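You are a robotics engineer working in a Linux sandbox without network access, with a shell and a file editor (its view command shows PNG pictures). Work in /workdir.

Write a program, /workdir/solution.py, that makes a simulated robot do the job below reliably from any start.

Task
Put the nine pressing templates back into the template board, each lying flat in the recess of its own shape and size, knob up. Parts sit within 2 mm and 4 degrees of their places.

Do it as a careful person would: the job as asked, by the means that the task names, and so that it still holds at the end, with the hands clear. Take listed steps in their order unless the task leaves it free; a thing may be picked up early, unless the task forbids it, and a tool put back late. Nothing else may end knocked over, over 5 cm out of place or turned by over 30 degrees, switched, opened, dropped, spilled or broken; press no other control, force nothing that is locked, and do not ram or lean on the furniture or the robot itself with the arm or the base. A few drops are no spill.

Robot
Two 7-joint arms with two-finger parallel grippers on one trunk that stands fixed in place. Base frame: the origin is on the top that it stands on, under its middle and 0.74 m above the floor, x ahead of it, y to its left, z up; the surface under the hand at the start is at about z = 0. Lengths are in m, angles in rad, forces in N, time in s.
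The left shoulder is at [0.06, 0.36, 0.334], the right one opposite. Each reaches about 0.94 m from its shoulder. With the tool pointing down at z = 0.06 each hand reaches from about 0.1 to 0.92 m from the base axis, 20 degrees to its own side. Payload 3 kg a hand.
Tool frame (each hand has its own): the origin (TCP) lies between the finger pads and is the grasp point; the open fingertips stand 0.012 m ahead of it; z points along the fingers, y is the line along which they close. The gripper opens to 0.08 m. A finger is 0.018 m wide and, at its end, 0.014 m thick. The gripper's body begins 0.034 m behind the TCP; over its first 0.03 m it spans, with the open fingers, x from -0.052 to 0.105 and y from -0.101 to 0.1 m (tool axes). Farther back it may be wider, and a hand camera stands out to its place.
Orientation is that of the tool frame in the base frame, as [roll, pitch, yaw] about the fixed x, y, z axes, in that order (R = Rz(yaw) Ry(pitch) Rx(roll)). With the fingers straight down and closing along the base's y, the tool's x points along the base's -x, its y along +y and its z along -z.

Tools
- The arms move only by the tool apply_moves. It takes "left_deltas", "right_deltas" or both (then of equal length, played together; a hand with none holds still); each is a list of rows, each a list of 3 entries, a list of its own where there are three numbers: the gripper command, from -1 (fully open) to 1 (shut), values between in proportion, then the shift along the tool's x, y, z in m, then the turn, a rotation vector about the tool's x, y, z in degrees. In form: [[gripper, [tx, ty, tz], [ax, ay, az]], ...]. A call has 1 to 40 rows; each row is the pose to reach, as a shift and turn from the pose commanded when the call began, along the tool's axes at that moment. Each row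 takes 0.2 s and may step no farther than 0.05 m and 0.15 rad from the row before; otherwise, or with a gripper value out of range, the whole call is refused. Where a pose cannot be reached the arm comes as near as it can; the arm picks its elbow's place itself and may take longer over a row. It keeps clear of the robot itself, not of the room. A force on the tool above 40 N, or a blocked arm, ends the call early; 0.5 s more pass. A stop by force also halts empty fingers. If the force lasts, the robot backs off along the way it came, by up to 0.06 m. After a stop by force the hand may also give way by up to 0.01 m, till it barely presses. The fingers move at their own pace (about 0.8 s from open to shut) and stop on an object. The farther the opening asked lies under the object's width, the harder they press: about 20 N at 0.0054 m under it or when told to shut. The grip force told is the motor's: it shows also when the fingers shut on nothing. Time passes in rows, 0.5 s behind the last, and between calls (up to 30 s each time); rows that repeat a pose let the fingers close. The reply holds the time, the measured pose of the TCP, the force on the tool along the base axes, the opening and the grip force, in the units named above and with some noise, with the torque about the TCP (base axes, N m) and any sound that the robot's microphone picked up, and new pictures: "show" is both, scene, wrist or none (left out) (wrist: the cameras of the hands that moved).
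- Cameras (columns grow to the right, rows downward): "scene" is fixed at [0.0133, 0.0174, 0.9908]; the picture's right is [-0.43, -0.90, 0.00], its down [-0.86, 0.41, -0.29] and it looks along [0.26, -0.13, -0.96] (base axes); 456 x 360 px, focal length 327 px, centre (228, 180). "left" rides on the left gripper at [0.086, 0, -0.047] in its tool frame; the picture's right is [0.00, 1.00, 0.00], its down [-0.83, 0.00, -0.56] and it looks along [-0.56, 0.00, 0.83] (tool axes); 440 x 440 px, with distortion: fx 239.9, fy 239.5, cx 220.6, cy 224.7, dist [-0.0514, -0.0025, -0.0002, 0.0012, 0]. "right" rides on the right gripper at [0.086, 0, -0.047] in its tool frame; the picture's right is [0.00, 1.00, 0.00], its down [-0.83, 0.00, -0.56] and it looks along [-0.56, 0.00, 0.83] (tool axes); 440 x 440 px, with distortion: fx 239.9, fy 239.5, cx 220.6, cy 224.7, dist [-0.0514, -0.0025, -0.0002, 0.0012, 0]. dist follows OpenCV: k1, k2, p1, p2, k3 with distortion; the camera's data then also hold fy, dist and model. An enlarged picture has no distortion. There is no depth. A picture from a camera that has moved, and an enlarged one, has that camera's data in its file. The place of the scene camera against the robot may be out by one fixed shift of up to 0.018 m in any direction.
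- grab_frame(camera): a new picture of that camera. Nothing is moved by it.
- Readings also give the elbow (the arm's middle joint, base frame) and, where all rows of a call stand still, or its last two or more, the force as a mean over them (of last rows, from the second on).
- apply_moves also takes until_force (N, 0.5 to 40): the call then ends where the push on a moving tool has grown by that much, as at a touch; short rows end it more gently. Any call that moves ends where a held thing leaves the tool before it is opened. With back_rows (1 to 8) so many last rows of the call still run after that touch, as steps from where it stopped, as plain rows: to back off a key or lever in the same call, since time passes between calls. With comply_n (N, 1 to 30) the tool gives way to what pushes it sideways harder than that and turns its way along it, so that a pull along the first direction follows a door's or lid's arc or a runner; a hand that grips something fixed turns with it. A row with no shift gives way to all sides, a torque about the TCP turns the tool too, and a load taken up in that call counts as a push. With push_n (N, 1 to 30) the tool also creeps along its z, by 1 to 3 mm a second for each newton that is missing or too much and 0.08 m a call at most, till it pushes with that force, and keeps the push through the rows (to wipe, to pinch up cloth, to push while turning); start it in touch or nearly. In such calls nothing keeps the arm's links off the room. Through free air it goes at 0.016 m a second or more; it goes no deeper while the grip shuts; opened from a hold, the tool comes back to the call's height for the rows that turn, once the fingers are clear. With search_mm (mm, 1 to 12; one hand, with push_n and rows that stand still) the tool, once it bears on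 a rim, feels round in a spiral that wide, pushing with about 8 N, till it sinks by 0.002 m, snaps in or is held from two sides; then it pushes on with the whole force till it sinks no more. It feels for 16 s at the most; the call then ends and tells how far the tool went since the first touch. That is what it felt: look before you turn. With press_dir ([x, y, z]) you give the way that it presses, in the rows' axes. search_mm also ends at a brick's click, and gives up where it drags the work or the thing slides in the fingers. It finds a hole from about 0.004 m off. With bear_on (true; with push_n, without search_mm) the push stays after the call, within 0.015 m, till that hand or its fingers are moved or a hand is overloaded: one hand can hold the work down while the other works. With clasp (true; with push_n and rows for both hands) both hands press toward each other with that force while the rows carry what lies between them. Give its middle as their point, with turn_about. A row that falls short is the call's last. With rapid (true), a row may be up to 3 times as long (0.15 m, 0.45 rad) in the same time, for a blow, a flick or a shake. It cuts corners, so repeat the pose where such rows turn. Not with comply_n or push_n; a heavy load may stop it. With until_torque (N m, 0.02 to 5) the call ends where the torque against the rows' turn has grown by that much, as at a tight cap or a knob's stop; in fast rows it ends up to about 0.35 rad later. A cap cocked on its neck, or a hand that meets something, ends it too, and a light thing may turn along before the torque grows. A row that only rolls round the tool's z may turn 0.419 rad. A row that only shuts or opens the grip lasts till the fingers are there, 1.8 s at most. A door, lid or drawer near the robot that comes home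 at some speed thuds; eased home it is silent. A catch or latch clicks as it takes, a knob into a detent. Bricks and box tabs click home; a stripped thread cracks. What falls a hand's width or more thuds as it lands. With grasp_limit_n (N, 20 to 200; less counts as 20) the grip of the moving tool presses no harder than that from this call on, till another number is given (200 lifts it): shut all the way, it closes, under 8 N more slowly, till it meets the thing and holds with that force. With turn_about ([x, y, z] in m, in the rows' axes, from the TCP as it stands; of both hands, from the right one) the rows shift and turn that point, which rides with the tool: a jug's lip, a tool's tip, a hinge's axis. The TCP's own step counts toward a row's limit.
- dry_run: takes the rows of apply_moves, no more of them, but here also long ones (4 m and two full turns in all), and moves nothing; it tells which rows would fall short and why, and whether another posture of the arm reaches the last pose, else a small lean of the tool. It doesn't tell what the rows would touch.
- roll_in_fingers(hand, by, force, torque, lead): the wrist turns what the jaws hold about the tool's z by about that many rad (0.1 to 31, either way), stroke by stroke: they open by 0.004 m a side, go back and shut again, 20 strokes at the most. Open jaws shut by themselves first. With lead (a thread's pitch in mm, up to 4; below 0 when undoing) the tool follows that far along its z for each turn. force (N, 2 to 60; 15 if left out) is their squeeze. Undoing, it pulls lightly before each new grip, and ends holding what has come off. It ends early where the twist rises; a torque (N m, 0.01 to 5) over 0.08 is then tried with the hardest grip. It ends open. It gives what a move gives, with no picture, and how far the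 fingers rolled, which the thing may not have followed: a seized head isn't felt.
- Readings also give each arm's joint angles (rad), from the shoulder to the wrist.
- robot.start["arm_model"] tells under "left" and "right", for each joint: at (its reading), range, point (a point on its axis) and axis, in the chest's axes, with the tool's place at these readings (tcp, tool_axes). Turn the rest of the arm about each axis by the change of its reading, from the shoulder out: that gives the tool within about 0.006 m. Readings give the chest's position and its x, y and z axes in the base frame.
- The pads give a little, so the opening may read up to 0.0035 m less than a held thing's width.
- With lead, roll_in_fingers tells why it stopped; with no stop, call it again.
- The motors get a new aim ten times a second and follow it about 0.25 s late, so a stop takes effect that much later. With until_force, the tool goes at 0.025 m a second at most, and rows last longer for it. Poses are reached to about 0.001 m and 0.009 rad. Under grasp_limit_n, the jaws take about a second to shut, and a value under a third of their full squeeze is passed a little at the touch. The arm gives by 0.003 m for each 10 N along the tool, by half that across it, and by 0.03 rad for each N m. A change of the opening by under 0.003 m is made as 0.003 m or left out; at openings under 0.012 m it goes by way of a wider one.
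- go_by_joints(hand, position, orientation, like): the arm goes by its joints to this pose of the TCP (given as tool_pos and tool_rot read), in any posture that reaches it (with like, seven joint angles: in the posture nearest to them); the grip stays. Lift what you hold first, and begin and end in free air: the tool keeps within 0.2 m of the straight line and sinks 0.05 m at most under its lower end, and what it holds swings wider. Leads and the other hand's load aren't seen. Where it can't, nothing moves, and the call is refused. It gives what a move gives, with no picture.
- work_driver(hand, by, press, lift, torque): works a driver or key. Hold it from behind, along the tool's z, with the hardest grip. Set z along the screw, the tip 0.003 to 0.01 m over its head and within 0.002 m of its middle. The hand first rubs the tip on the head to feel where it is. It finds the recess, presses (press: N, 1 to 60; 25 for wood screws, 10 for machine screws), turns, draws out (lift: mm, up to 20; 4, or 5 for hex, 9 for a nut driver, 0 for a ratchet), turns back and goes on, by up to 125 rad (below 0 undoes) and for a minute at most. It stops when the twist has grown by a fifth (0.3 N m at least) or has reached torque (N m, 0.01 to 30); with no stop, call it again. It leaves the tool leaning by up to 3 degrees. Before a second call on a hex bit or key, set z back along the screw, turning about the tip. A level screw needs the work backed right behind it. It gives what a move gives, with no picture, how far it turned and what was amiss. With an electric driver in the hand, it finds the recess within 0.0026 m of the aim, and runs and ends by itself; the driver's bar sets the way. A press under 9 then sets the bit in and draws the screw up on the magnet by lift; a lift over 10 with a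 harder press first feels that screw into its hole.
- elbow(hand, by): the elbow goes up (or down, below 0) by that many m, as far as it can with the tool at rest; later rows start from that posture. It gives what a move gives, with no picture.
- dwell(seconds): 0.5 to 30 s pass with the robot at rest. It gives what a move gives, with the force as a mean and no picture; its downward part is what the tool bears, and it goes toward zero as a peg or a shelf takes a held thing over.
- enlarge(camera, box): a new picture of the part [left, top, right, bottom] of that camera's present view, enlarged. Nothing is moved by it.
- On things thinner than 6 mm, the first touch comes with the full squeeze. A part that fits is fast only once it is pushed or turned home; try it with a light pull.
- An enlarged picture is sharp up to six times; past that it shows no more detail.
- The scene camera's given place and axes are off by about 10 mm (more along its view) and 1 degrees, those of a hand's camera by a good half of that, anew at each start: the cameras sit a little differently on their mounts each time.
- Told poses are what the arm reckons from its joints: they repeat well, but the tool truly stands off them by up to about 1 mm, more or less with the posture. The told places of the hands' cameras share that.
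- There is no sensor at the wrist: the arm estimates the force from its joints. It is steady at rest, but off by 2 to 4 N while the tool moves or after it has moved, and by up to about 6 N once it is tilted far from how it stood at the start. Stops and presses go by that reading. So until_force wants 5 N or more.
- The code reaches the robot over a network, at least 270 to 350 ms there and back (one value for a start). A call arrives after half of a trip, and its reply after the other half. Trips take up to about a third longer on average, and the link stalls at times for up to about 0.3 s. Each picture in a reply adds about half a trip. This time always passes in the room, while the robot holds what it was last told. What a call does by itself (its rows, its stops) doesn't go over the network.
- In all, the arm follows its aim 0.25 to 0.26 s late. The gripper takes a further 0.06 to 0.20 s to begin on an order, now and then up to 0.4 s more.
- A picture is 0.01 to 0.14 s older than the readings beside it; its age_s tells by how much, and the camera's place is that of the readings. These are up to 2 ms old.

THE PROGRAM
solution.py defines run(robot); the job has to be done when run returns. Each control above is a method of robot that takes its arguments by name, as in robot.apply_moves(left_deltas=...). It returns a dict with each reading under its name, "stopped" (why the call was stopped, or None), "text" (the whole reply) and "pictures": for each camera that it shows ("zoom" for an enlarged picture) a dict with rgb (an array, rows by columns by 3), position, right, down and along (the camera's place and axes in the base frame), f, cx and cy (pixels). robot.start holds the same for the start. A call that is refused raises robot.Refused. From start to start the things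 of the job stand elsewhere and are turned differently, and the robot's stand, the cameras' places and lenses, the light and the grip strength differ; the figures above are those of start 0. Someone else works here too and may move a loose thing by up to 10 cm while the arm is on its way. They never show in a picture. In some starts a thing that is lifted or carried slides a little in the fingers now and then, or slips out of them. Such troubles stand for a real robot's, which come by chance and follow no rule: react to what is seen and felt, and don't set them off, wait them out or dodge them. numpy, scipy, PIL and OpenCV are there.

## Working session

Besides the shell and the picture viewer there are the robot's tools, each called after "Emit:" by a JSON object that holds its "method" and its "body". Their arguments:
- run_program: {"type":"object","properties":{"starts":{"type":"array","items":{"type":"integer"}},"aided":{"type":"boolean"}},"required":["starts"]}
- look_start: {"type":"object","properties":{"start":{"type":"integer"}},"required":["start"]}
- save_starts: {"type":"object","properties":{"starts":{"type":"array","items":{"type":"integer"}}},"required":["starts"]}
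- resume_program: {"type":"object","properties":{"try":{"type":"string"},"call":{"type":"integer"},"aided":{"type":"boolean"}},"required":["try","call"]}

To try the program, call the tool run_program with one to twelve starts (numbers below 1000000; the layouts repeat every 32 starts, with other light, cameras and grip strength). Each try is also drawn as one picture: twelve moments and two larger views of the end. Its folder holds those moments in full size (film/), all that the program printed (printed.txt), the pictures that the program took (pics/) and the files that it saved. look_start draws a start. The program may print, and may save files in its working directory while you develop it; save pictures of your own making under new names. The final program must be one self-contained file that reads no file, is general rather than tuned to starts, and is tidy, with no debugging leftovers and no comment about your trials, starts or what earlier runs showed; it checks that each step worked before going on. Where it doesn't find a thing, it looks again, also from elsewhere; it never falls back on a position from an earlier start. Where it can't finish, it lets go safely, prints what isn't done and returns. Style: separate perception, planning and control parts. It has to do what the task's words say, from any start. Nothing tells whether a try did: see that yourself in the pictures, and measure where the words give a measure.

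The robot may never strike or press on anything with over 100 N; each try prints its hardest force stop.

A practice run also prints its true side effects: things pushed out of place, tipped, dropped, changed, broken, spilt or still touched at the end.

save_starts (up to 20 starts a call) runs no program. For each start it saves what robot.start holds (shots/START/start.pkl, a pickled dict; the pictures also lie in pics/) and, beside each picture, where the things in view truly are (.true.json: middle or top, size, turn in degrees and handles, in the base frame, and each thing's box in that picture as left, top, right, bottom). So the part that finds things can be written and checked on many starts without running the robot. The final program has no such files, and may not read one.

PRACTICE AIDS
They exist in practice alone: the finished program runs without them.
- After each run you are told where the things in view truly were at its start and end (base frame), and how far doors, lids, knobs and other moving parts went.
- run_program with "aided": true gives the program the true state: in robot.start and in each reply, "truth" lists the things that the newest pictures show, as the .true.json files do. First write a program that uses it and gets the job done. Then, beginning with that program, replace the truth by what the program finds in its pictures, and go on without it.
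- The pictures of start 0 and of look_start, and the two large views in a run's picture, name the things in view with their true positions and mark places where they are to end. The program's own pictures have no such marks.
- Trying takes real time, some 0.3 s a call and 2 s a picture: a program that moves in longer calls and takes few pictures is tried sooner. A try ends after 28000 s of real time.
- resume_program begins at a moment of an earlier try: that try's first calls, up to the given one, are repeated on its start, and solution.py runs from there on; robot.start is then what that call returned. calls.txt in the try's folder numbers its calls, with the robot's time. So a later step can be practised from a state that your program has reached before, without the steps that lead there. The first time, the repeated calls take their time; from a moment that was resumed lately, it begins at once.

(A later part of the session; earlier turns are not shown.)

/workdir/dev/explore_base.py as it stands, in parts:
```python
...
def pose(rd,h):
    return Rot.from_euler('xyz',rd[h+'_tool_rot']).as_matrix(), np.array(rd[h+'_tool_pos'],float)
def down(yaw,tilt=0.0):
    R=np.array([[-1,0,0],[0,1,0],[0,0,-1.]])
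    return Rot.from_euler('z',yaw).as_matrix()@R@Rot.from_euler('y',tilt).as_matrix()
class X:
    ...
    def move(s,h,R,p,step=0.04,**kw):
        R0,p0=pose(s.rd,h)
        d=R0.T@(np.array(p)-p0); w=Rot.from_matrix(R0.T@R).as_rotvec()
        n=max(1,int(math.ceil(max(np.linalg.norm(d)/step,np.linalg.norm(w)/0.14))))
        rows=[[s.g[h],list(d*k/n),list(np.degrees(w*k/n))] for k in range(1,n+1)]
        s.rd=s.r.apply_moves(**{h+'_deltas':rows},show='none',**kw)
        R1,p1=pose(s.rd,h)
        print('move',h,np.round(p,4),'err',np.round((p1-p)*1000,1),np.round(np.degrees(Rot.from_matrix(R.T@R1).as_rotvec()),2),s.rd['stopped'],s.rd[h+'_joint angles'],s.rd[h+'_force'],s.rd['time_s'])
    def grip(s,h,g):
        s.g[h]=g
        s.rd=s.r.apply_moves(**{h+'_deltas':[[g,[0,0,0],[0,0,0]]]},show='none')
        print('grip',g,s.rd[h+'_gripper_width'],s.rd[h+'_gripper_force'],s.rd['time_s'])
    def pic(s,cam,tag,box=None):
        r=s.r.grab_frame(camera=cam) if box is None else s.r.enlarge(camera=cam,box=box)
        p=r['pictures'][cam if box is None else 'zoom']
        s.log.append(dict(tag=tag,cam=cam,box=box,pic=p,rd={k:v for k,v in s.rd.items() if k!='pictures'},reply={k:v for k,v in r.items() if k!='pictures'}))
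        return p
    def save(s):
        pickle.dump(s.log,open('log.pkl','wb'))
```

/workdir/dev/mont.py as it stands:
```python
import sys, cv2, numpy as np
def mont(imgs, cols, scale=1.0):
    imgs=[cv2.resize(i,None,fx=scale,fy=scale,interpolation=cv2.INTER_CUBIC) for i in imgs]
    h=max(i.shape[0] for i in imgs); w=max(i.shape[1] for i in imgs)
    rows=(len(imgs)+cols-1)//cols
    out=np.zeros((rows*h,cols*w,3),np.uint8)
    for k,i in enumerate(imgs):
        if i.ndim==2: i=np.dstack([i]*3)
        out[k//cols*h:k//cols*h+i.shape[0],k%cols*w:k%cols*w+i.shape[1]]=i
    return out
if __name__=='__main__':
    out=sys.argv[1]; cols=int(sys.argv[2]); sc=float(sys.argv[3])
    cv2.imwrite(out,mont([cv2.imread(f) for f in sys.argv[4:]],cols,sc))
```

```bash
cd /workdir; cat > dev/kin.py <<'E'
import numpy as np
SH={'left':np.array([0.06,0.36,0.334]),'right':np.array([0.06,-0.36,0.334])}
SG={'left':np.array([-1,1,-1,1,-1,1,-1.]),'right':np.ones(7)}
LO=np.array([-2.862,-1.727,-2.862,0.105,-2.862,-0.575,-3.647]);HI=np.array([2.862,1.727,2.862,3.036,2.862,3.124,2.076])
UP=np.array([0.0825,0,0.316]);FO=np.array([-0.0825,0,0.384]);HA=np.array([-0.088,0,0.207])
def rz(a):
    a=np.asarray(a,float);c,s=np.cos(a),np.sin(a);R=np.zeros(a.shape+(3,3));R[...,0,0]=R[...,1,1]=c;R[...,0,1]=-s;R[...,1,0]=s;R[...,2,2]=1;return R
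def ry(a):
    a=np.asarray(a,float);c,s=np.cos(a),np.sin(a);R=np.zeros(a.shape+(3,3));R[...,0,0]=R[...,2,2]=c;R[...,0,2]=s;R[...,2,0]=-s;R[...,1,1]=1;return R
def frames(h,q):
    q=np.asarray(q)*SG[h];Rs=[];R=np.eye(3)
    for j in range(7):
        R=R@(rz if j%2==0 else ry)(q[...,j]);Rs.append(R)
    E=SH[h]+Rs[2]@UP;W=E+Rs[3]@FO;T=W+Rs[5]@HA
    return Rs,E,W,T
def fk(h,q):
    Rs,E,W,T=frames(h,q);return Rs[6],T
def ik(h,R,p,step=0.02,margin=0.02):
    q7=np.arange(LO[6],HI[6],step)*SG[h][6]
    R6=R@rz(-q7);d=p-R6@HA-SH[h]
    a,b=np.linalg.norm(UP),np.linalg.norm(FO)
    c=((d**2).sum(1)-a*a-b*b)/(2*a*b);ok=abs(c)<1
    q7,R6,d=q7[ok],R6[ok],d[ok]
    q4=np.arccos(c[ok])+np.arctan2(UP[0],UP[2])-np.arctan2(FO[0],FO[2])
    u=ry(-q4)@UP+FO;w=np.einsum('nji,nj->ni',R6,d)
    s=-w[:,1]/u[:,0];ok=abs(s)<1
    q7,R6,q4,u,w,s=[x[ok] for x in(q7,R6,q4,u,w,s)]
    out=[]
    for q5 in(np.arcsin(s),np.pi-np.arcsin(s)):
        q6=np.arctan2(u[:,0]*np.cos(q5),u[:,2])-np.arctan2(w[:,0],w[:,2])
        M=R6@ry(-q6)@rz(-q5)@ry(-q4)
        for k in(1,-1):
            out.append(np.stack([np.arctan2(k*M[:,1,2],k*M[:,0,2]),k*np.arccos(np.clip(M[:,2,2],-1,1)),np.arctan2(k*M[:,2,1],-k*M[:,2,0]),q4,q5,q6,q7],1))
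    q=np.concatenate(out)*SG[h];mid=(LO+HI)/2
    q=(q-mid+np.pi)%(2*np.pi)-np.pi+mid
    return q[((q>LO+margin)&(q<HI-margin)).all(1)]
E
cat > dev/t1.py <<'E'
import sys;sys.path.insert(0,'dev')
from kin import *; from explore_base import *
np.set_printoptions(precision=3,suppress=True,linewidth=200)
L=pickle.load(open('runs/004_start0/log.pkl','rb'))
for l in L[::2]:
  for h in('left','right'):
    R,p=pose(l['rd'],h);q=np.array(l['rd'][h+'_joint angles']);R2,p2=fk(h,q)
    Q=ik(h,R,p);e=max(abs(fk(h,Q)[1]-p).max(),abs(fk(h,Q)[0]-R).max())
    print(h,(p2-p)*1000,np.degrees(Rot.from_matrix(R.T@R2).as_rotvec()),len(Q),e,abs(Q-q).max(1).min())
for d in(0.12,0.14,0.16,0.2,0.25,0.3):
    print('d',d)
    for yaw in range(-180,180,45):
        Q=ik('right',down(np.radians(yaw)),np.array([0.06+d,-0.36,0.022]))
        Q=Q[Q[:,1]>0]
        m=np.minimum(Q-LO,HI-Q).min(1) if len(Q) else []
        print(yaw,len(Q),(Q[m.argmax()],m.max().round(2),frames('right',Q[m.argmax()])[1:3]) if len(Q) else '')
E
python3 dev/t1.py
```

```text
left [ 0.021 -0.442 -0.532] [-0.004  0.086  0.058] 189 1.1360812464389358e-15 0.0173136840968222
right [-0.108 -0.246 -0.408] [-0.04  -0.022 -0.042] 169 1.2023259991778001e-15 0.028083129693174336
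left [ 0.435 -0.443 -0.356] [-0.004 -0.029  0.058] 189 1.1360812464389358e-15 0.0173136840968222
right [0.087 0.057 0.031] [ 0.038 -0.042  0.031] 168 1.1733235910638129e-15 0.03210555102040924
left [ 0.435 -0.443 -0.356] [-0.004 -0.029  0.058] 189 1.1360812464389358e-15 0.0173136840968222
right [0.087 0.057 0.031] [ 0.038 -0.042  0.031] 168 1.1733235910638129e-15 0.03210555102040924
left [-0.008 -0.169 -0.578] [0.032 0.09  0.014] 189 1.1360812464389358e-15 0.0173136840968222
right [-0.02   0.095  0.217] [-0.018  0.002 -0.051] 265 1.5812113235024622e-15 0.008520305968493042
left [-0.008 -0.369 -0.578] [0.032 0.09  0.014] 187 1.120216873693369e-15 0.017810698932657174
right [ 0.065 -0.366  0.126] [-0.027  0.074 -0.057] 349 1.5684068627175307e-15 0.008129735240659186
left [-0.008 -0.369 -0.578] [0.032 0.09  0.014] 187 1.120216873693369e-15 0.017810698932657174
right [ 0.065 -0.366  0.126] [-0.027  0.074 -0.057] 349 1.5684068627175307e-15 0.008129735240659186
d 0.12
-180 24 (array([-0.405,  0.254,  0.143,  2.998, -2.819,  0.113, -0.587]), np.float64(0.04), (array([ 0.21 , -0.412,  0.619]), array([ 0.253, -0.409,  0.229])))
-135 24 (array([ 0.398,  0.254, -0.141,  2.997,  2.823,  0.113, -0.207]), np.float64(0.04), (array([ 0.21 , -0.309,  0.619]), array([ 0.254, -0.312,  0.229])))
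-90 24 (array([ 0.402,  0.254, -0.142,  2.998,  2.82 ,  0.113, -0.987]), np.float64(0.04), (array([ 0.21 , -0.309,  0.619]), array([ 0.253, -0.311,  0.229])))
-45 24 (array([ 0.407,  0.254, -0.144,  2.998,  2.817,  0.114, -1.767]), np.float64(0.04), (array([ 0.21 , -0.308,  0.619]), array([ 0.253, -0.311,  0.229])))
0 12 (array([ 0.411,  0.254, -0.146,  2.998,  2.815,  0.114, -2.547]), np.float64(0.04), (array([ 0.21 , -0.308,  0.619]), array([ 0.253, -0.311,  0.229])))
45 24 (array([ 0.399,  0.254, -0.141,  2.997,  2.822,  0.113, -3.347]), np.float64(0.04), (array([ 0.21 , -0.309,  0.619]), array([ 0.254, -0.312,  0.229])))
90 12 (array([-0.398,  0.254,  0.14 ,  2.997, -2.824,  0.113,  0.993]), np.float64(0.04), (array([ 0.211, -0.411,  0.619]), array([ 0.254, -0.408,  0.229])))
135 24 (array([ 0.405,  0.254, -0.144,  2.998,  2.818,  0.113,  1.373]), np.float64(0.04), (array([ 0.21 , -0.308,  0.619]), array([ 0.253, -0.311,  0.229])))
d 0.14
-180 66 (array([-0.354,  0.264,  0.104,  2.948, -2.766,  0.074, -0.627]), np.float64(0.09), (array([ 0.215, -0.408,  0.618]), array([ 0.271, -0.412,  0.229])))
-135 67 (array([ 0.348,  0.264, -0.102,  2.947,  2.772,  0.074, -0.167]), np.float64(0.09), (array([ 0.215, -0.313,  0.618]), array([ 0.272, -0.309,  0.229])))
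-90 67 (array([-0.346,  0.264,  0.101,  2.947, -2.773,  0.073, -2.187]), np.float64(0.09), (array([ 0.215, -0.407,  0.618]), array([ 0.272, -0.411,  0.229])))
-45 66 (array([ 0.355,  0.264, -0.105,  2.948,  2.765,  0.075, -1.727]), np.float64(0.09), (array([ 0.215, -0.312,  0.618]), array([ 0.271, -0.308,  0.229])))
0 37 (array([ 0.345,  0.264, -0.101,  2.947,  2.774,  0.073, -2.527]), np.float64(0.09), (array([ 0.215, -0.313,  0.618]), array([ 0.272, -0.309,  0.229])))
45 68 (array([ 0.349,  0.264, -0.102,  2.948,  2.771,  0.074, -3.307]), np.float64(0.09), (array([ 0.215, -0.313,  0.618]), array([ 0.272, -0.309,  0.229])))
90 36 (array([-0.347,  0.264,  0.102,  2.947, -2.772,  0.074,  0.953]), np.float64(0.09), (array([ 0.215, -0.407,  0.618]), array([ 0.272, -0.411,  0.229])))
135 66 (array([ 0.354,  0.264, -0.105,  2.948,  2.766,  0.074,  1.413]), np.float64(0.09), (array([ 0.215, -0.312,  0.618]), array([ 0.271, -0.308,  0.229])))
d 0.16
-180 98 (array([ 0.284,  0.277, -0.052,  2.896,  2.723,  0.035,  0.653]), np.float64(0.14), (array([ 0.22 , -0.318,  0.615]), array([ 0.29 , -0.307,  0.229])))
-135 96 (array([ 0.287,  0.277, -0.053,  2.897,  2.72 ,  0.035, -0.127]), np.float64(0.14), (array([ 0.22 , -0.317,  0.615]), array([ 0.29 , -0.306,  0.229])))
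-90 97 (array([-0.286,  0.277,  0.052,  2.897, -2.721,  0.035, -2.227]), np.float64(0.14), (array([ 0.22 , -0.403,  0.615]), array([ 0.29 , -0.414,  0.229])))
-45 89 (array([ 0.294,  0.277, -0.055,  2.898,  2.713,  0.036, -1.687]), np.float64(0.14), (array([ 0.22 , -0.316,  0.615]), array([ 0.289, -0.305,  0.229])))
0 67 (array([ 0.285,  0.277, -0.052,  2.897,  2.722,  0.035, -2.487]), np.float64(0.14), (array([ 0.22 , -0.317,  0.615]), array([ 0.29 , -0.306,  0.229])))
45 96 (array([ 0.288,  0.277, -0.053,  2.897,  2.719,  0.035, -3.267]), np.float64(0.14), (array([ 0.22 , -0.317,  0.615]), array([ 0.29 , -0.306,  0.229])))
90 66 (array([-0.287,  0.277,  0.053,  2.897, -2.72 ,  0.035,  0.913]), np.float64(0.14), (array([ 0.22 , -0.403,  0.615]), array([ 0.29 , -0.414,  0.229])))
135 90 (array([-0.284,  0.277,  0.051,  2.896, -2.724,  0.035,  0.133]), np.float64(0.14), (array([ 0.22 , -0.402,  0.615]), array([ 0.29 , -0.413,  0.229])))
d 0.2
-180 146 (array([ 0.143,  0.311,  0.07 ,  2.794,  2.618, -0.043,  0.733]), np.float64(0.24), (array([ 0.233, -0.329,  0.61 ]), array([ 0.325, -0.301,  0.229])))
-135 145 (array([ 0.145,  0.311,  0.07 ,  2.794,  2.614, -0.042, -0.047]), np.float64(0.24), (array([ 0.232, -0.329,  0.61 ]), array([ 0.325, -0.301,  0.229])))
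-90 146 (array([-0.144,  0.311, -0.07 ,  2.794, -2.616, -0.043, -2.307]), np.float64(0.24), (array([ 0.232, -0.391,  0.61 ]), array([ 0.325, -0.419,  0.229])))
-45 116 (array([-0.143,  0.311, -0.07 ,  2.794, -2.62 , -0.043, -3.087]), np.float64(0.24), (array([ 0.233, -0.391,  0.61 ]), array([ 0.326, -0.419,  0.229])))
0 116 (array([ 0.144,  0.311,  0.07 ,  2.794,  2.617, -0.043, -2.407]), np.float64(0.24), (array([ 0.232, -0.329,  0.61 ]), array([ 0.325, -0.301,  0.229])))
45 146 (array([ 0.146,  0.311,  0.07 ,  2.795,  2.613, -0.042, -3.187]), np.float64(0.24), (array([ 0.232, -0.329,  0.61 ]), array([ 0.325, -0.301,  0.229])))
90 116 (array([-0.145,  0.311, -0.07 ,  2.794, -2.615, -0.042,  0.833]), np.float64(0.24), (array([ 0.232, -0.391,  0.61 ]), array([ 0.325, -0.419,  0.229])))
135 116 (array([-0.143,  0.311, -0.07 ,  2.794, -2.619, -0.043,  0.053]), np.float64(0.24), (array([ 0.233, -0.391,  0.61 ]), array([ 0.325, -0.419,  0.229])))
d 0.25
-180 223 (array([ 0.057,  0.373, -0.25 ,  2.662, -2.486, -0.148, -0.827]), np.float64(0.37), (array([ 0.25 , -0.37 ,  0.599]), array([ 0.37 , -0.425,  0.229])))
-135 256 (array([-0.057,  0.372,  0.252,  2.663,  2.476, -0.148,  0.053]), np.float64(0.37), (array([ 0.25 , -0.35 ,  0.599]), array([ 0.369, -0.295,  0.229])))
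-90 221 (array([-0.057,  0.373,  0.249,  2.661,  2.488, -0.148, -0.747]), np.float64(0.37), (array([ 0.25 , -0.35 ,  0.599]), array([ 0.37 , -0.295,  0.229])))
-45 225 (array([-0.057,  0.373,  0.25 ,  2.662,  2.484, -0.148, -1.527]), np.float64(0.37), (array([ 0.25 , -0.35 ,  0.599]), array([ 0.369, -0.295,  0.229])))
0 226 (array([-0.057,  0.373,  0.251,  2.663,  2.479, -0.148, -2.307]), np.float64(0.37), (array([ 0.25 , -0.35 ,  0.599]), array([ 0.369, -0.295,  0.229])))
45 256 (array([ 0.057,  0.373, -0.249,  2.661, -2.489, -0.148,  1.533]), np.float64(0.37), (array([ 0.25 , -0.37 ,  0.599]), array([ 0.37 , -0.425,  0.229])))
90 226 (array([ 0.057,  0.372, -0.252,  2.663, -2.477, -0.148,  0.733]), np.float64(0.37), (array([ 0.25 , -0.37 ,  0.599]), array([ 0.369, -0.425,  0.229])))
135 224 (array([-0.057,  0.373,  0.25 ,  2.662,  2.485, -0.148,  1.613]), np.float64(0.37), (array([ 0.25 , -0.35 ,  0.599]), array([ 0.37 , -0.295,  0.229])))
d 0.3
-180 212 (array([-0.19 ,  0.46 ,  0.332,  2.488,  2.543, -0.26 ,  0.693]), np.float64(0.32), (array([ 0.271, -0.373,  0.583]), array([ 0.428, -0.304,  0.229])))
-135 223 (array([-0.191,  0.46 ,  0.335,  2.488,  2.538, -0.26 , -0.087]), np.float64(0.31), (array([ 0.271, -0.373,  0.583]), array([ 0.427, -0.303,  0.229])))
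-90 210 (array([ 0.191,  0.46 , -0.334,  2.488, -2.54 , -0.26 , -2.267]), np.float64(0.31), (array([ 0.271, -0.347,  0.583]), array([ 0.428, -0.416,  0.229])))
-45 240 (array([-0.188,  0.46 ,  0.33 ,  2.487,  2.547, -0.26 , -1.667]), np.float64(0.32), (array([ 0.271, -0.373,  0.583]), array([ 0.428, -0.304,  0.229])))
0 222 (array([-0.19 ,  0.46 ,  0.333,  2.488,  2.542, -0.26 , -2.447]), np.float64(0.32), (array([ 0.271, -0.373,  0.583]), array([ 0.428, -0.304,  0.229])))
45 253 (array([-0.192,  0.46 ,  0.336,  2.489,  2.537, -0.26 , -3.227]), np.float64(0.31), (array([ 0.271, -0.373,  0.583]), array([ 0.427, -0.303,  0.229])))
90 221 (array([ 0.191,  0.46 , -0.335,  2.488, -2.539, -0.26 ,  0.873]), np.float64(0.31), (array([ 0.271, -0.347,  0.583]), array([ 0.427, -0.417,  0.229])))
135 240 (array([ 0.189,  0.46 , -0.332,  2.487, -2.544, -0.26 ,  0.093]), np.float64(0.32), (array([ 0.271, -0.347,  0.583]), array([ 0.428, -0.416,  0.229])))
```

```bash
cd /workdir; cat >> dev/explore_base.py <<'E'
    def goto(s,h,R,p,like=None):
        t=s.rd['time_s']
        try:
            kw={} if like is None else {'like':[float(v) for v in like]}
            s.rd=s.r.go_by_joints(hand=h,position=[float(v) for v in p],orientation=[float(v) for v in Rot.from_matrix(R).as_euler('xyz')],**kw)
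        except s.r.Refused as e:
            print('REFUSED',np.round(p,3),e); return False
        R1,p1=pose(s.rd,h)
        print('goto',h,np.round(p,4),'err',np.round((p1-p)*1000,1),np.round(np.degrees(Rot.from_matrix(R.T@R1).as_rotvec()),2),s.rd['stopped'],s.rd[h+'_joint angles'],None if like is None else np.round(np.array(s.rd[h+'_joint angles'])-like,2),round(s.rd['time_s']-t,1))
        return True
    def dry(s,h,poses):
        R0,p0=pose(s.rd,h)
        rows=[[s.g[h],list(R0.T@(np.array(p)-p0)),list(np.degrees(Rot.from_matrix(R0.T@R).as_rotvec()))] for R,p in poses]
        try: return s.r.dry_run(**{h+'_deltas':rows})['text']
        except s.r.Refused as e: return 'REFUSED '+str(e)
    def look(s,h,cam_pos,yaw,tilt):
        R=down(yaw,tilt); s.move(h,R,np.array(cam_pos)-R@np.array([0.086,0,-0.047]))
    def zoom(s,h,tag,pt,half):
        R,p=pose(s.rd,h); c=R.T@(np.array(pt)-p)-[0.086,0,-0.047]
        z=c@[-0.561,0,0.828];u=220.6+240*c[1]/z;v=224.7+240*(c@[-0.828,0,-0.561])/z;r=max(240*half/z,37)
        return s.pic(h,tag,[int(u-r),int(v-r),int(u+r),int(v+r)])
E
cat dev/kin.py dev/explore_base.py > solution.py; cat >> solution.py <<'E'
def run(robot):
    np.set_printoptions(precision=3,suppress=True,linewidth=200)
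    x=X(robot)
    T={t['name']:t for t in robot.start['truth']}
    x.move('left',down(0),[0.40,0.40,0.35])
    x.move('right',down(0),[0.42,-0.115,0.25])
    for k in range(6):
        x.rd=robot.dwell(seconds=0.5); print('dwell',x.rd['right_tool_pos'],x.rd['right_tool_rot'],x.rd['right_joint angles'])
    for k,(c,yaw,tilt) in enumerate([((0.40,-0.115,0.28),0,0.594),((0.28,-0.115,0.24),0,0.1),((0.40,-0.25,0.24),1.57,0.1),((0.40,0.0,0.24),-1.57,0.1),((0.33,-0.2,0.2),0.8,0.0)]):
        x.look('right',c,yaw,tilt)
        for j in range(3):
            x.rd=robot.dwell(seconds=0.5); print('dwell',x.rd['right_tool_pos'],x.rd['right_tool_rot'],x.rd['right_joint angles'])
        x.pic('right',f'board{k}')
        x.zoom('right',f'boardz{k}',[0.4,-0.115,0.019],0.16)
        if k in(0,1):
            for i,bx in enumerate((0.325,0.395,0.47)):
                for j,by in enumerate((-0.205,-0.115,-0.025)):
                    x.zoom('right',f'rec{k}_{i}{j}',[bx,by,0.019],0.05)
    x.grip('right',1)
    for n in ['cuff','large pocket','red collar','placket','flap','green collar','medium pocket']:
        c=np.array(T[n+' template']['centre'])
        x.look('right',[max(c[0],0.36)-0.0 if n!='medium pocket' else 0.47,c[1],0.28],0,0.45)
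        x.zoom('right','tpl '+n,c,0.05)
        if n=='placket': x.zoom('right','tpl small pocket',T['small pocket template']['centre'],0.05)
    x.grip('right',-1)
    x.move('right',down(0),[0.42,-0.36,0.25])
    # flipped wrist near the base
    for d in(0.25,0.2,0.16,0.14,0.13,0.12):
        R=down(np.pi);p=np.array([0.06+d,-0.36,0.12]);Q=ik('right',R,p);Q=Q[(Q[:,1]>-0.3)&(Q[:,4]>2)&(abs(Q[:,0])<1.5)]
        if not len(Q): print('no ik',d); continue
        q=Q[np.minimum(Q-LO,HI-Q).min(1).argmax()]
        if x.goto('right',R,p,q):
            print(d,x.dry('right',[(R,p-[0,0,z]) for z in(0.03,0.06,0.08,0.1)]))
            x.pic('scene',f'flip{d}')
    x.save()
E
```

```text
(no output)
```

Emit:
{"method": "run_program", "body": {"starts": [0], "aided": true}}

```text
start 0: the program crashed; ended at 76 s after 66 calls; force stops 0; side effects: none; picture: runs/005_start0/film.png
truly, at the start (base frame, m): template board middle [0.4, -0.115, 0.01], turned -90.0 degrees; cuff template middle [0.354, -0.315, 0.012], turned -165.0 degrees; placket template middle [0.245, -0.125, 0.012], turned 82.0 degrees; flap template middle [0.206, -0.008, 0.012], turned -30.0 degrees; red collar template middle [0.258, -0.39, 0.012], turned 43.0 degrees; round pocket template middle [0.102, 0.039, 0.012], turned 98.0 degrees; green collar template middle [0.197, 0.103, 0.012], turned 108.0 degrees; small pocket template middle [0.167, -0.143, 0.012], turned -160.0 degrees; medium pocket template middle [0.556, 0.099, 0.012], turned -55.0 degrees; large pocket template middle [0.381, -0.401, 0.012], turned 159.0 degrees; brass punch middle [0.498, -0.5, 0.038], turned -90.0 degrees; black punch middle [0.498, -0.55, 0.038], turned -90.0 degrees; black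 die middle [0.446, -0.5, 0.024], turned -90.0 degrees; punch block middle [0.472, -0.525, 0.012], turned -90.0 degrees; brass die middle [0.446, -0.55, 0.024], turned -90.0 degrees; template leaflet middle [0.64, -0.163, 0.133], turned -90.0 degrees
truly, at the end (base frame, m): template board middle [0.4, -0.115, 0.01], turned -90.0 degrees; cuff template middle [0.354, -0.315, 0.012], turned -165.0 degrees; placket template middle [0.245, -0.125, 0.012], turned 82.0 degrees; flap template middle [0.206, -0.008, 0.012], turned -30.0 degrees; red collar template middle [0.258, -0.39, 0.012], turned 43.0 degrees; round pocket template middle [0.102, 0.039, 0.012], turned 98.0 degrees; green collar template middle [0.197, 0.103, 0.012], turned 108.0 degrees; small pocket template middle [0.167, -0.143, 0.012], turned -160.0 degrees; medium pocket template middle [0.556, 0.099, 0.012], turned -55.0 degrees; large pocket template middle [0.381, -0.401, 0.012], turned 159.0 degrees; template leaflet middle [0.64, -0.163, 0.133], turned -90.0 degrees; felt pad middle [0.353, 0.309, 0.021], turned -90.0 degrees; cone stand base middle [0.404, 0.46, 0.024], turned -90.0 degrees; cone holder middle [0.295, 0.309, 0.031], turned -90.0 degrees; cone stand leaflet middle [0.636, 0.46, 0.133], turned -90.0 degrees; cone cup middle [0.462, 0.315, 0.007], turned -90.0 degrees
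.1
dwell [0.4, -0.0802, 0.1846] [-3.142, -0.098, 1.576] [0.166, -0.098, 0.524, 2.623, 0.239, 0.555, 2.053]
dwell [0.3999, -0.0802, 0.1846] [-3.142, -0.098, 1.576] [0.166, -0.098, 0.524, 2.623, 0.239, 0.555, 2.053]
dwell [0.3999, -0.0802, 0.1846] [-3.142, -0.098, 1.576] [0.166, -0.098, 0.524, 2.623, 0.239, 0.555, 2.053]
move right [ 0.39  -0.138  0.153] err [ 0.1 -0.8 -0.1] [-0.32  0.06 -0.03] None [0.276, -0.101, 0.326, 2.735, 0.077, 0.506, -0.267] [0.3, 0.9, 1.4] 59.4
dwell [0.3899, -0.139, 0.1529] [3.136, 0.0, -2.346] [0.276, -0.101, 0.326, 2.735, 0.077, 0.506, -0.262]
dwell [0.3899, -0.139, 0.1529] [3.136, 0.0, -2.346] [0.276, -0.101, 0.326, 2.735, 0.077, 0.506, -0.262]
dwell [0.3899, -0.139, 0.1529] [3.136, 0.0, -2.346] [0.276, -0.101, 0.326, 2.735, 0.077, 0.506, -0.262]
grip 1 0.0 16.4 66.3
move right [ 0.417 -0.315  0.2  ] err [-0.1 -0.1  0.6] [-0.12 -0.    0.19] None [0.005, -0.096, 0.098, 2.506, 0.059, 1.178, 0.07] [0.0, 2.9, -1.0] 68.6
move right [ 0.438 -0.401  0.2  ] err [0.1 0.  0.4] [ 0.07 -0.4  -0.34] None [-0.089, -0.042, 0.0, 2.443, -0.044, 1.183, -0.07] [-0.8, 2.9, -0.3] 70.7
move right [ 0.417 -0.39   0.2  ] err [ 0.1  0.  -0.4] [0.24 0.23 0.29] None [-0.079, -0.094, 0.01, 2.508, -0.035, 1.18, -0.044] [1.3, 1.5, 0.3] 72.2
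move right [ 0.417 -0.125  0.2  ] err [0.  0.8 1.4] [0.12 0.06 0.19] None [0.209, 0.061, 0.293, 2.323, 0.209, 1.169, 0.386] [0.4, 0.8, -0.9] 75.1
Traceback (most recent call last):
  File "solution.py", line 110, in run
    if n=='placket': x.zoom('right','tpl small pocket',T['small pocket template']['centre'],0.05)
                     ~~~~~~^^^^^^^^^^^^^^^^^^^^^^^^^^^^^^^^^^^^^^^^^^^^^^^^^^^^^^^^^^^^^^^^^^^^^^
  File "solution.py", line 86, in zoom
    return s.pic(h,tag,[int(u-r),int(v-r),int(u+r),int(v+r)])
           ~~~~~^^^^^^^^^^^^^^^^^^^^^^^^^^^^^^^^^^^^^^^^^^^^^
  File "solution.py", line 60, in pic
    r=s.r.grab_frame(camera=cam) if box is None else s.r.enlarge(camera=cam,box=box)
                                                     ~~~~~~~~~~~^^^^^^^^^^^^^^^^^^^^
Refused: -56 is not a number from 0 to 440
```

```bash
cd /workdir; cut -c1-220 runs/005_start0/printed.txt | head -26; python3 - <<'E'
for f in('solution.py','dev/explore_base.py'):
    s=open(f).read()
    s=s.replace("        return s.pic(h,tag,[int(u-r)","        r=min(r,219);u=np.clip(u,r,440-r);v=np.clip(v,r,440-r)\n        return s.pic(h,tag,[int(u-r)")
    s=s.replace("if n=='placket': x.zoom('right','tpl small pocket',T['small pocket template']['centre'],0.05)","if n=='placket':\n            x.look('right',[0.25,-0.05,0.28],0,0.1); x.zoom('right','tpl small pocket',T['small pocket template']['centre'],0.05); x.zoom('right','tpl flap',T['flap template']['centre'],0.05); x.zoom('right','tpl green collar',T['green collar template']['centre'],0.05)")
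    s=s.replace("'placket','flap','green collar','medium","'placket','medium")
    open(f,'w').write(s)
E
```

```text
move left [0.4  0.4  0.35] err [-0.6 -0.3 -0.2] [ 0.09 -0.11 -0.02] None [0.103, -0.682, -0.195, 2.646, -0.133, 1.171, 0.003] [1.9, 0.5, 0.3] 2.9
move right [ 0.42  -0.115  0.25 ] err [-0.5  0.7 -0.1] [ 0.32 -0.   -0.02] None [0.183, -0.239, 0.419, 2.545, 0.126, 0.822, 0.504] [1.0, -1.1, -0.5] 5.5
dwell [0.4197, -0.1148, 0.2498] [-3.14, 0.0, -3.14] [0.183, -0.239, 0.415, 2.545, 0.131, 0.82, 0.497]
dwell [0.4197, -0.1148, 0.2498] [-3.14, 0.0, -3.14] [0.183, -0.239, 0.415, 2.545, 0.131, 0.82, 0.497]
dwell [0.4197, -0.1148, 0.2498] [-3.14, 0.0, -3.14] [0.183, -0.239, 0.415, 2.545, 0.131, 0.82, 0.499]
dwell [0.4197, -0.1148, 0.2498] [-3.14, 0.0, -3.14] [0.183, -0.239, 0.415, 2.545, 0.131, 0.82, 0.497]
dwell [0.4197, -0.1148, 0.2498] [-3.14, 0.0, -3.14] [0.183, -0.239, 0.415, 2.545, 0.131, 0.82, 0.497]
dwell [0.4197, -0.1148, 0.2498] [-3.14, 0.0, -3.14] [0.183, -0.239, 0.415, 2.545, 0.131, 0.82, 0.499]
move right [ 0.445 -0.115  0.193] err [-0.3  0.  -0.5] [-0.04  0.29 -0.08] None [0.133, 0.246, 0.344, 2.124, 0.192, 1.328, 0.389] [-1.5, 2.2, 0.8] 15.4
dwell [0.445, -0.1151, 0.1926] [3.14, -0.595, -3.142] [0.131, 0.244, 0.344, 2.126, 0.192, 1.325, 0.389]
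dwell [0.445, -0.1151, 0.1926] [3.14, -0.595, -3.142] [0.131, 0.244, 0.344, 2.126, 0.192, 1.325, 0.389]
dwell [0.445, -0.1151, 0.1926] [3.14, -0.595, -3.142] [0.131, 0.244, 0.344, 2.126, 0.192, 1.325, 0.389]
move right [ 0.361 -0.115  0.185] err [-0.2 -0.2  0.3] [ 0.09 -0.34 -0.02] None [0.234, -0.202, 0.452, 2.693, 0.222, 0.721, 0.501] [0.8, 1.1, -0.5] 26.7
dwell [0.3608, -0.115, 0.1848] [-3.138, -0.1, -3.14] [0.234, -0.201, 0.45, 2.69, 0.22, 0.726, 0.499]
dwell [0.3608, -0.115, 0.1848] [-3.138, -0.098, -3.14] [0.234, -0.201, 0.45, 2.69, 0.22, 0.726, 0.499]
dwell [0.3608, -0.115, 0.1848] [-3.138, -0.098, -3.14] [0.234, -0.201, 0.45, 2.69, 0.22, 0.726, 0.499]
move right [ 0.4   -0.169  0.185] err [-0.1 -0.3 -0.1] [ 0.03 -0.11 -0.03] None [0.295, -0.194, 0.248, 2.709, -0.058, 0.67, -0.988] [0.2, 0.9, 0.7] 39.6
dwell [0.4, -0.1695, 0.1844] [3.142, -0.097, -1.574] [0.293, -0.194, 0.248, 2.709, -0.058, 0.672, -0.986]
dwell [0.4, -0.1695, 0.1844] [3.142, -0.097, -1.574] [0.293, -0.194, 0.248, 2.709, -0.058, 0.672, -0.986]
dwell [0.4, -0.1695, 0.1844] [3.142, -0.097, -1.574] [0.293, -0.194, 0.248, 2.709, -0.058, 0.672, -0.986]
move right [ 0.4   -0.081  0.185] err [-0.2  0.7 -0.1] [-0.03 -0.11  0.03] None [0.164, -0.098, 0.525, 2.623, 0.239, 0.555, 2.058] [0.5, -0.5, -0.6] 50.1
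dwell [0.4, -0.0802, 0.1846] [-3.142, -0.098, 1.576] [0.166, -0.098, 0.524, 2.623, 0.239, 0.555, 2.053]
dwell [0.3999, -0.0802, 0.1846] [-3.142, -0.098, 1.576] [0.166, -0.098, 0.524, 2.623, 0.239, 0.555, 2.053]
dwell [0.3999, -0.0802, 0.1846] [-3.142, -0.098, 1.576] [0.166, -0.098, 0.524, 2.623, 0.239, 0.555, 2.053]
move right [ 0.39  -0.138  0.153] err [ 0.1 -0.8 -0.1] [-0.32  0.06 -0.03] None [0.276, -0.101, 0.326, 2.735, 0.077, 0.506, -0.267] [0.3, 0.9, 1.4] 59.4
dwell [0.3899, -0.139, 0.1529] [3.136, 0.0, -2.346] [0.276, -0.101, 0.326, 2.735, 0.077, 0.506, -0.262]
```

Emit:
{"method": "run_program", "body": {"starts": [0], "aided": true}}

```text
start 0: the program ran to its end; ended at 99 s after 81 calls; force stops 0; side effects: none; picture: runs/006_start0/film.png
truly, at the start (base frame, m): template board middle [0.4, -0.115, 0.01], turned -90.0 degrees; cuff template middle [0.354, -0.315, 0.012], turned -165.0 degrees; placket template middle [0.245, -0.125, 0.012], turned 82.0 degrees; flap template middle [0.206, -0.008, 0.012], turned -30.0 degrees; red collar template middle [0.258, -0.39, 0.012], turned 43.0 degrees; round pocket template middle [0.102, 0.039, 0.012], turned 98.0 degrees; green collar template middle [0.197, 0.103, 0.012], turned 108.0 degrees; small pocket template middle [0.167, -0.143, 0.012], turned -160.0 degrees; medium pocket template middle [0.556, 0.099, 0.012], turned -55.0 degrees; large pocket template middle [0.381, -0.401, 0.012], turned 159.0 degrees; brass punch middle [0.498, -0.5, 0.038], turned -90.0 degrees; black punch middle [0.498, -0.55, 0.038], turned -90.0 degrees; black die middle [0.446, -0.5, 0.024], turned -90.0 degrees; punch block middle [0.472, -0.525, 0.012], turned -90.0 degrees; brass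 die middle [0.446, -0.55, 0.024], turned -90.0 degrees; template leaflet middle [0.64, -0.163, 0.133], turned -90.0 degrees
truly, at the end (base frame, m): template board middle [0.4, -0.115, 0.01], turned -90.0 degrees; cuff template middle [0.354, -0.315, 0.012], turned -165.0 degrees; placket template middle [0.245, -0.125, 0.012], turned 82.0 degrees; flap template middle [0.206, -0.008, 0.012], turned -30.0 degrees; red collar template middle [0.258, -0.39, 0.012], turned 43.0 degrees; round pocket template middle [0.102, 0.039, 0.012], turned 98.0 degrees; green collar template middle [0.197, 0.103, 0.012], turned 108.0 degrees; small pocket template middle [0.167, -0.143, 0.012], turned -160.0 degrees; medium pocket template middle [0.556, 0.099, 0.012], turned -55.0 degrees; large pocket template middle [0.381, -0.401, 0.012], turned 159.0 degrees; slug pan middle [0.345, -0.614, 0.007], turned -96.0 degrees; felt pad middle [0.353, 0.309, 0.021], turned -90.0 degrees; cone stand base middle [0.404, 0.46, 0.024], turned -90.0 degrees; cone holder middle [0.295, 0.309, 0.031], turned -90.0 degrees; cone stand leaflet middle [0.636, 0.46, 0.133], turned -90.0 degrees; cone cup middle [0.462, 0.315, 0.007], turned -90.0 degrees
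 2.627, 0.248, 0.552, 2.047]
dwell [0.3996, -0.0809, 0.185] [3.14, -0.101, 1.576] [0.164, -0.103, 0.524, 2.627, 0.248, 0.552, 2.047]
dwell [0.3996, -0.0809, 0.185] [3.14, -0.101, 1.576] [0.164, -0.103, 0.524, 2.627, 0.248, 0.552, 2.047]
move right [ 0.39  -0.138  0.153] err [ 0.5  0.4 -0.2] [ 0.02 -0.29 -0.03] None [0.274, -0.099, 0.332, 2.735, 0.072, 0.499, -0.26] [0.2, 1.1, 0.9] 59.9
dwell [0.3903, -0.1379, 0.1526] [3.14, 0.003, -2.346] [0.272, -0.099, 0.332, 2.735, 0.072, 0.499, -0.255]
dwell [0.3903, -0.1379, 0.1526] [3.14, 0.003, -2.346] [0.272, -0.099, 0.332, 2.735, 0.072, 0.499, -0.255]
dwell [0.3903, -0.1379, 0.1526] [3.14, 0.003, -2.346] [0.272, -0.099, 0.332, 2.735, 0.072, 0.499, -0.255]
grip 1 0.0 15.7 66.8
move right [ 0.417 -0.315  0.2  ] err [0.7 0.2 0.6] [-0.13  0.23  0.08] None [0.003, -0.091, 0.099, 2.501, 0.059, 1.183, 0.068] [-0.3, 3.0, -0.4] 69.0
move right [ 0.438 -0.401  0.2  ] err [ 0.4 -0.1  0.5] [ 0.17 -0.29 -0.55] None [-0.091, -0.04, 0.002, 2.44, -0.044, 1.185, -0.075] [-0.9, 3.3, -1.4] 70.9
move right [ 0.417 -0.39   0.2  ] err [ 0.5  0.8 -0.5] [0.23 0.23 0.54] None [-0.08, -0.093, 0.014, 2.506, -0.035, 1.182, -0.037] [1.5, 1.2, -1.5] 72.5
move right [ 0.417 -0.125  0.2  ] err [-1.7  1.1  0.4] [0.31 0.11 0.03] None [0.208, 0.059, 0.297, 2.327, 0.209, 1.168, 0.386] [0.6, 0.9, -0.8] 75.3
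move right [ 0.331 -0.05   0.225] err [-0.5 -1.2  0.2] [-0.47 -0.4  -0.21] None [0.363, -0.244, 0.473, 2.604, 0.251, 0.831, 0.641] [0.0, 1.2, 0.8] 77.2
move right [0.527 0.099 0.2  ] err [ 2.   0.1 -0.5] [-0.01  0.11  0.08] None [0.372, 0.731, 0.44, 1.384, 0.017, 1.414, 0.754] [-0.1, 1.4, 0.5] 81.0
grip -1 0.0799 0.1 83.3
move right [ 0.42 -0.36  0.25] err [-0.6 -0.1  0.2] [-0.32  0.12 -0.21] None [-0.091, -0.469, 0.093, 2.772, 0.063, 0.84, -0.052] [0.6, 1.8, -0.1] 86.5
goto right [ 0.31 -0.36  0.12] err [ 0.1 -0.2  0.2] [0.21 0.   0.11] None [-1.176, 0.199, 1.311, 2.676, 2.697, -0.454, 0.536] [-0.04  0.02  0.05  0.   -0.04 -0.01  0.04] 4.5
0.25 every row is in reach
goto right [ 0.26 -0.36  0.12] err [ 0.2  0.1 -0.4] [ 0.09  0.11 -0.11] None [1.375, -0.187, -1.206, 2.838, 2.688, -0.405, 0.593] [-0. -0.  0.  0. -0.  0. -0.] 6.1
0.2 right hand would fall short: row 3, 4 (row 3: joint 1 at its end (1 is at the shoulder); short by 0.009 m and 0.0 rad; another posture of the arm reaches the last pose)
REFUSED [ 0.22 -0.36  0.12] it found no way there; nothing moved
REFUSED [ 0.2  -0.36  0.12] it found no way there; nothing moved
no ik 0.13
no ik 0.12
```

```bash
cd /workdir; cat > dev/show.py <<'E'
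import sys,pickle,cv2,re
sys.path.insert(0,'dev')
from mont import mont
L=pickle.load(open(sys.argv[1]+'/log.pkl','rb'))
ims=[]
for l in L:
    if re.search(sys.argv[2],l['tag']):
        im=l['pic']['rgb'][...,::-1].copy(); cv2.putText(im,l['tag'],(3,14),0,0.5,(0,255,255),1); ims.append(im)
cv2.imwrite('view/a.png',mont(ims,int(sys.argv[3]),float(sys.argv[4])))
E
python3 dev/show.py runs/006_start0 'tpl|flip|boardz' 4 1
```

```text
(no output)
```

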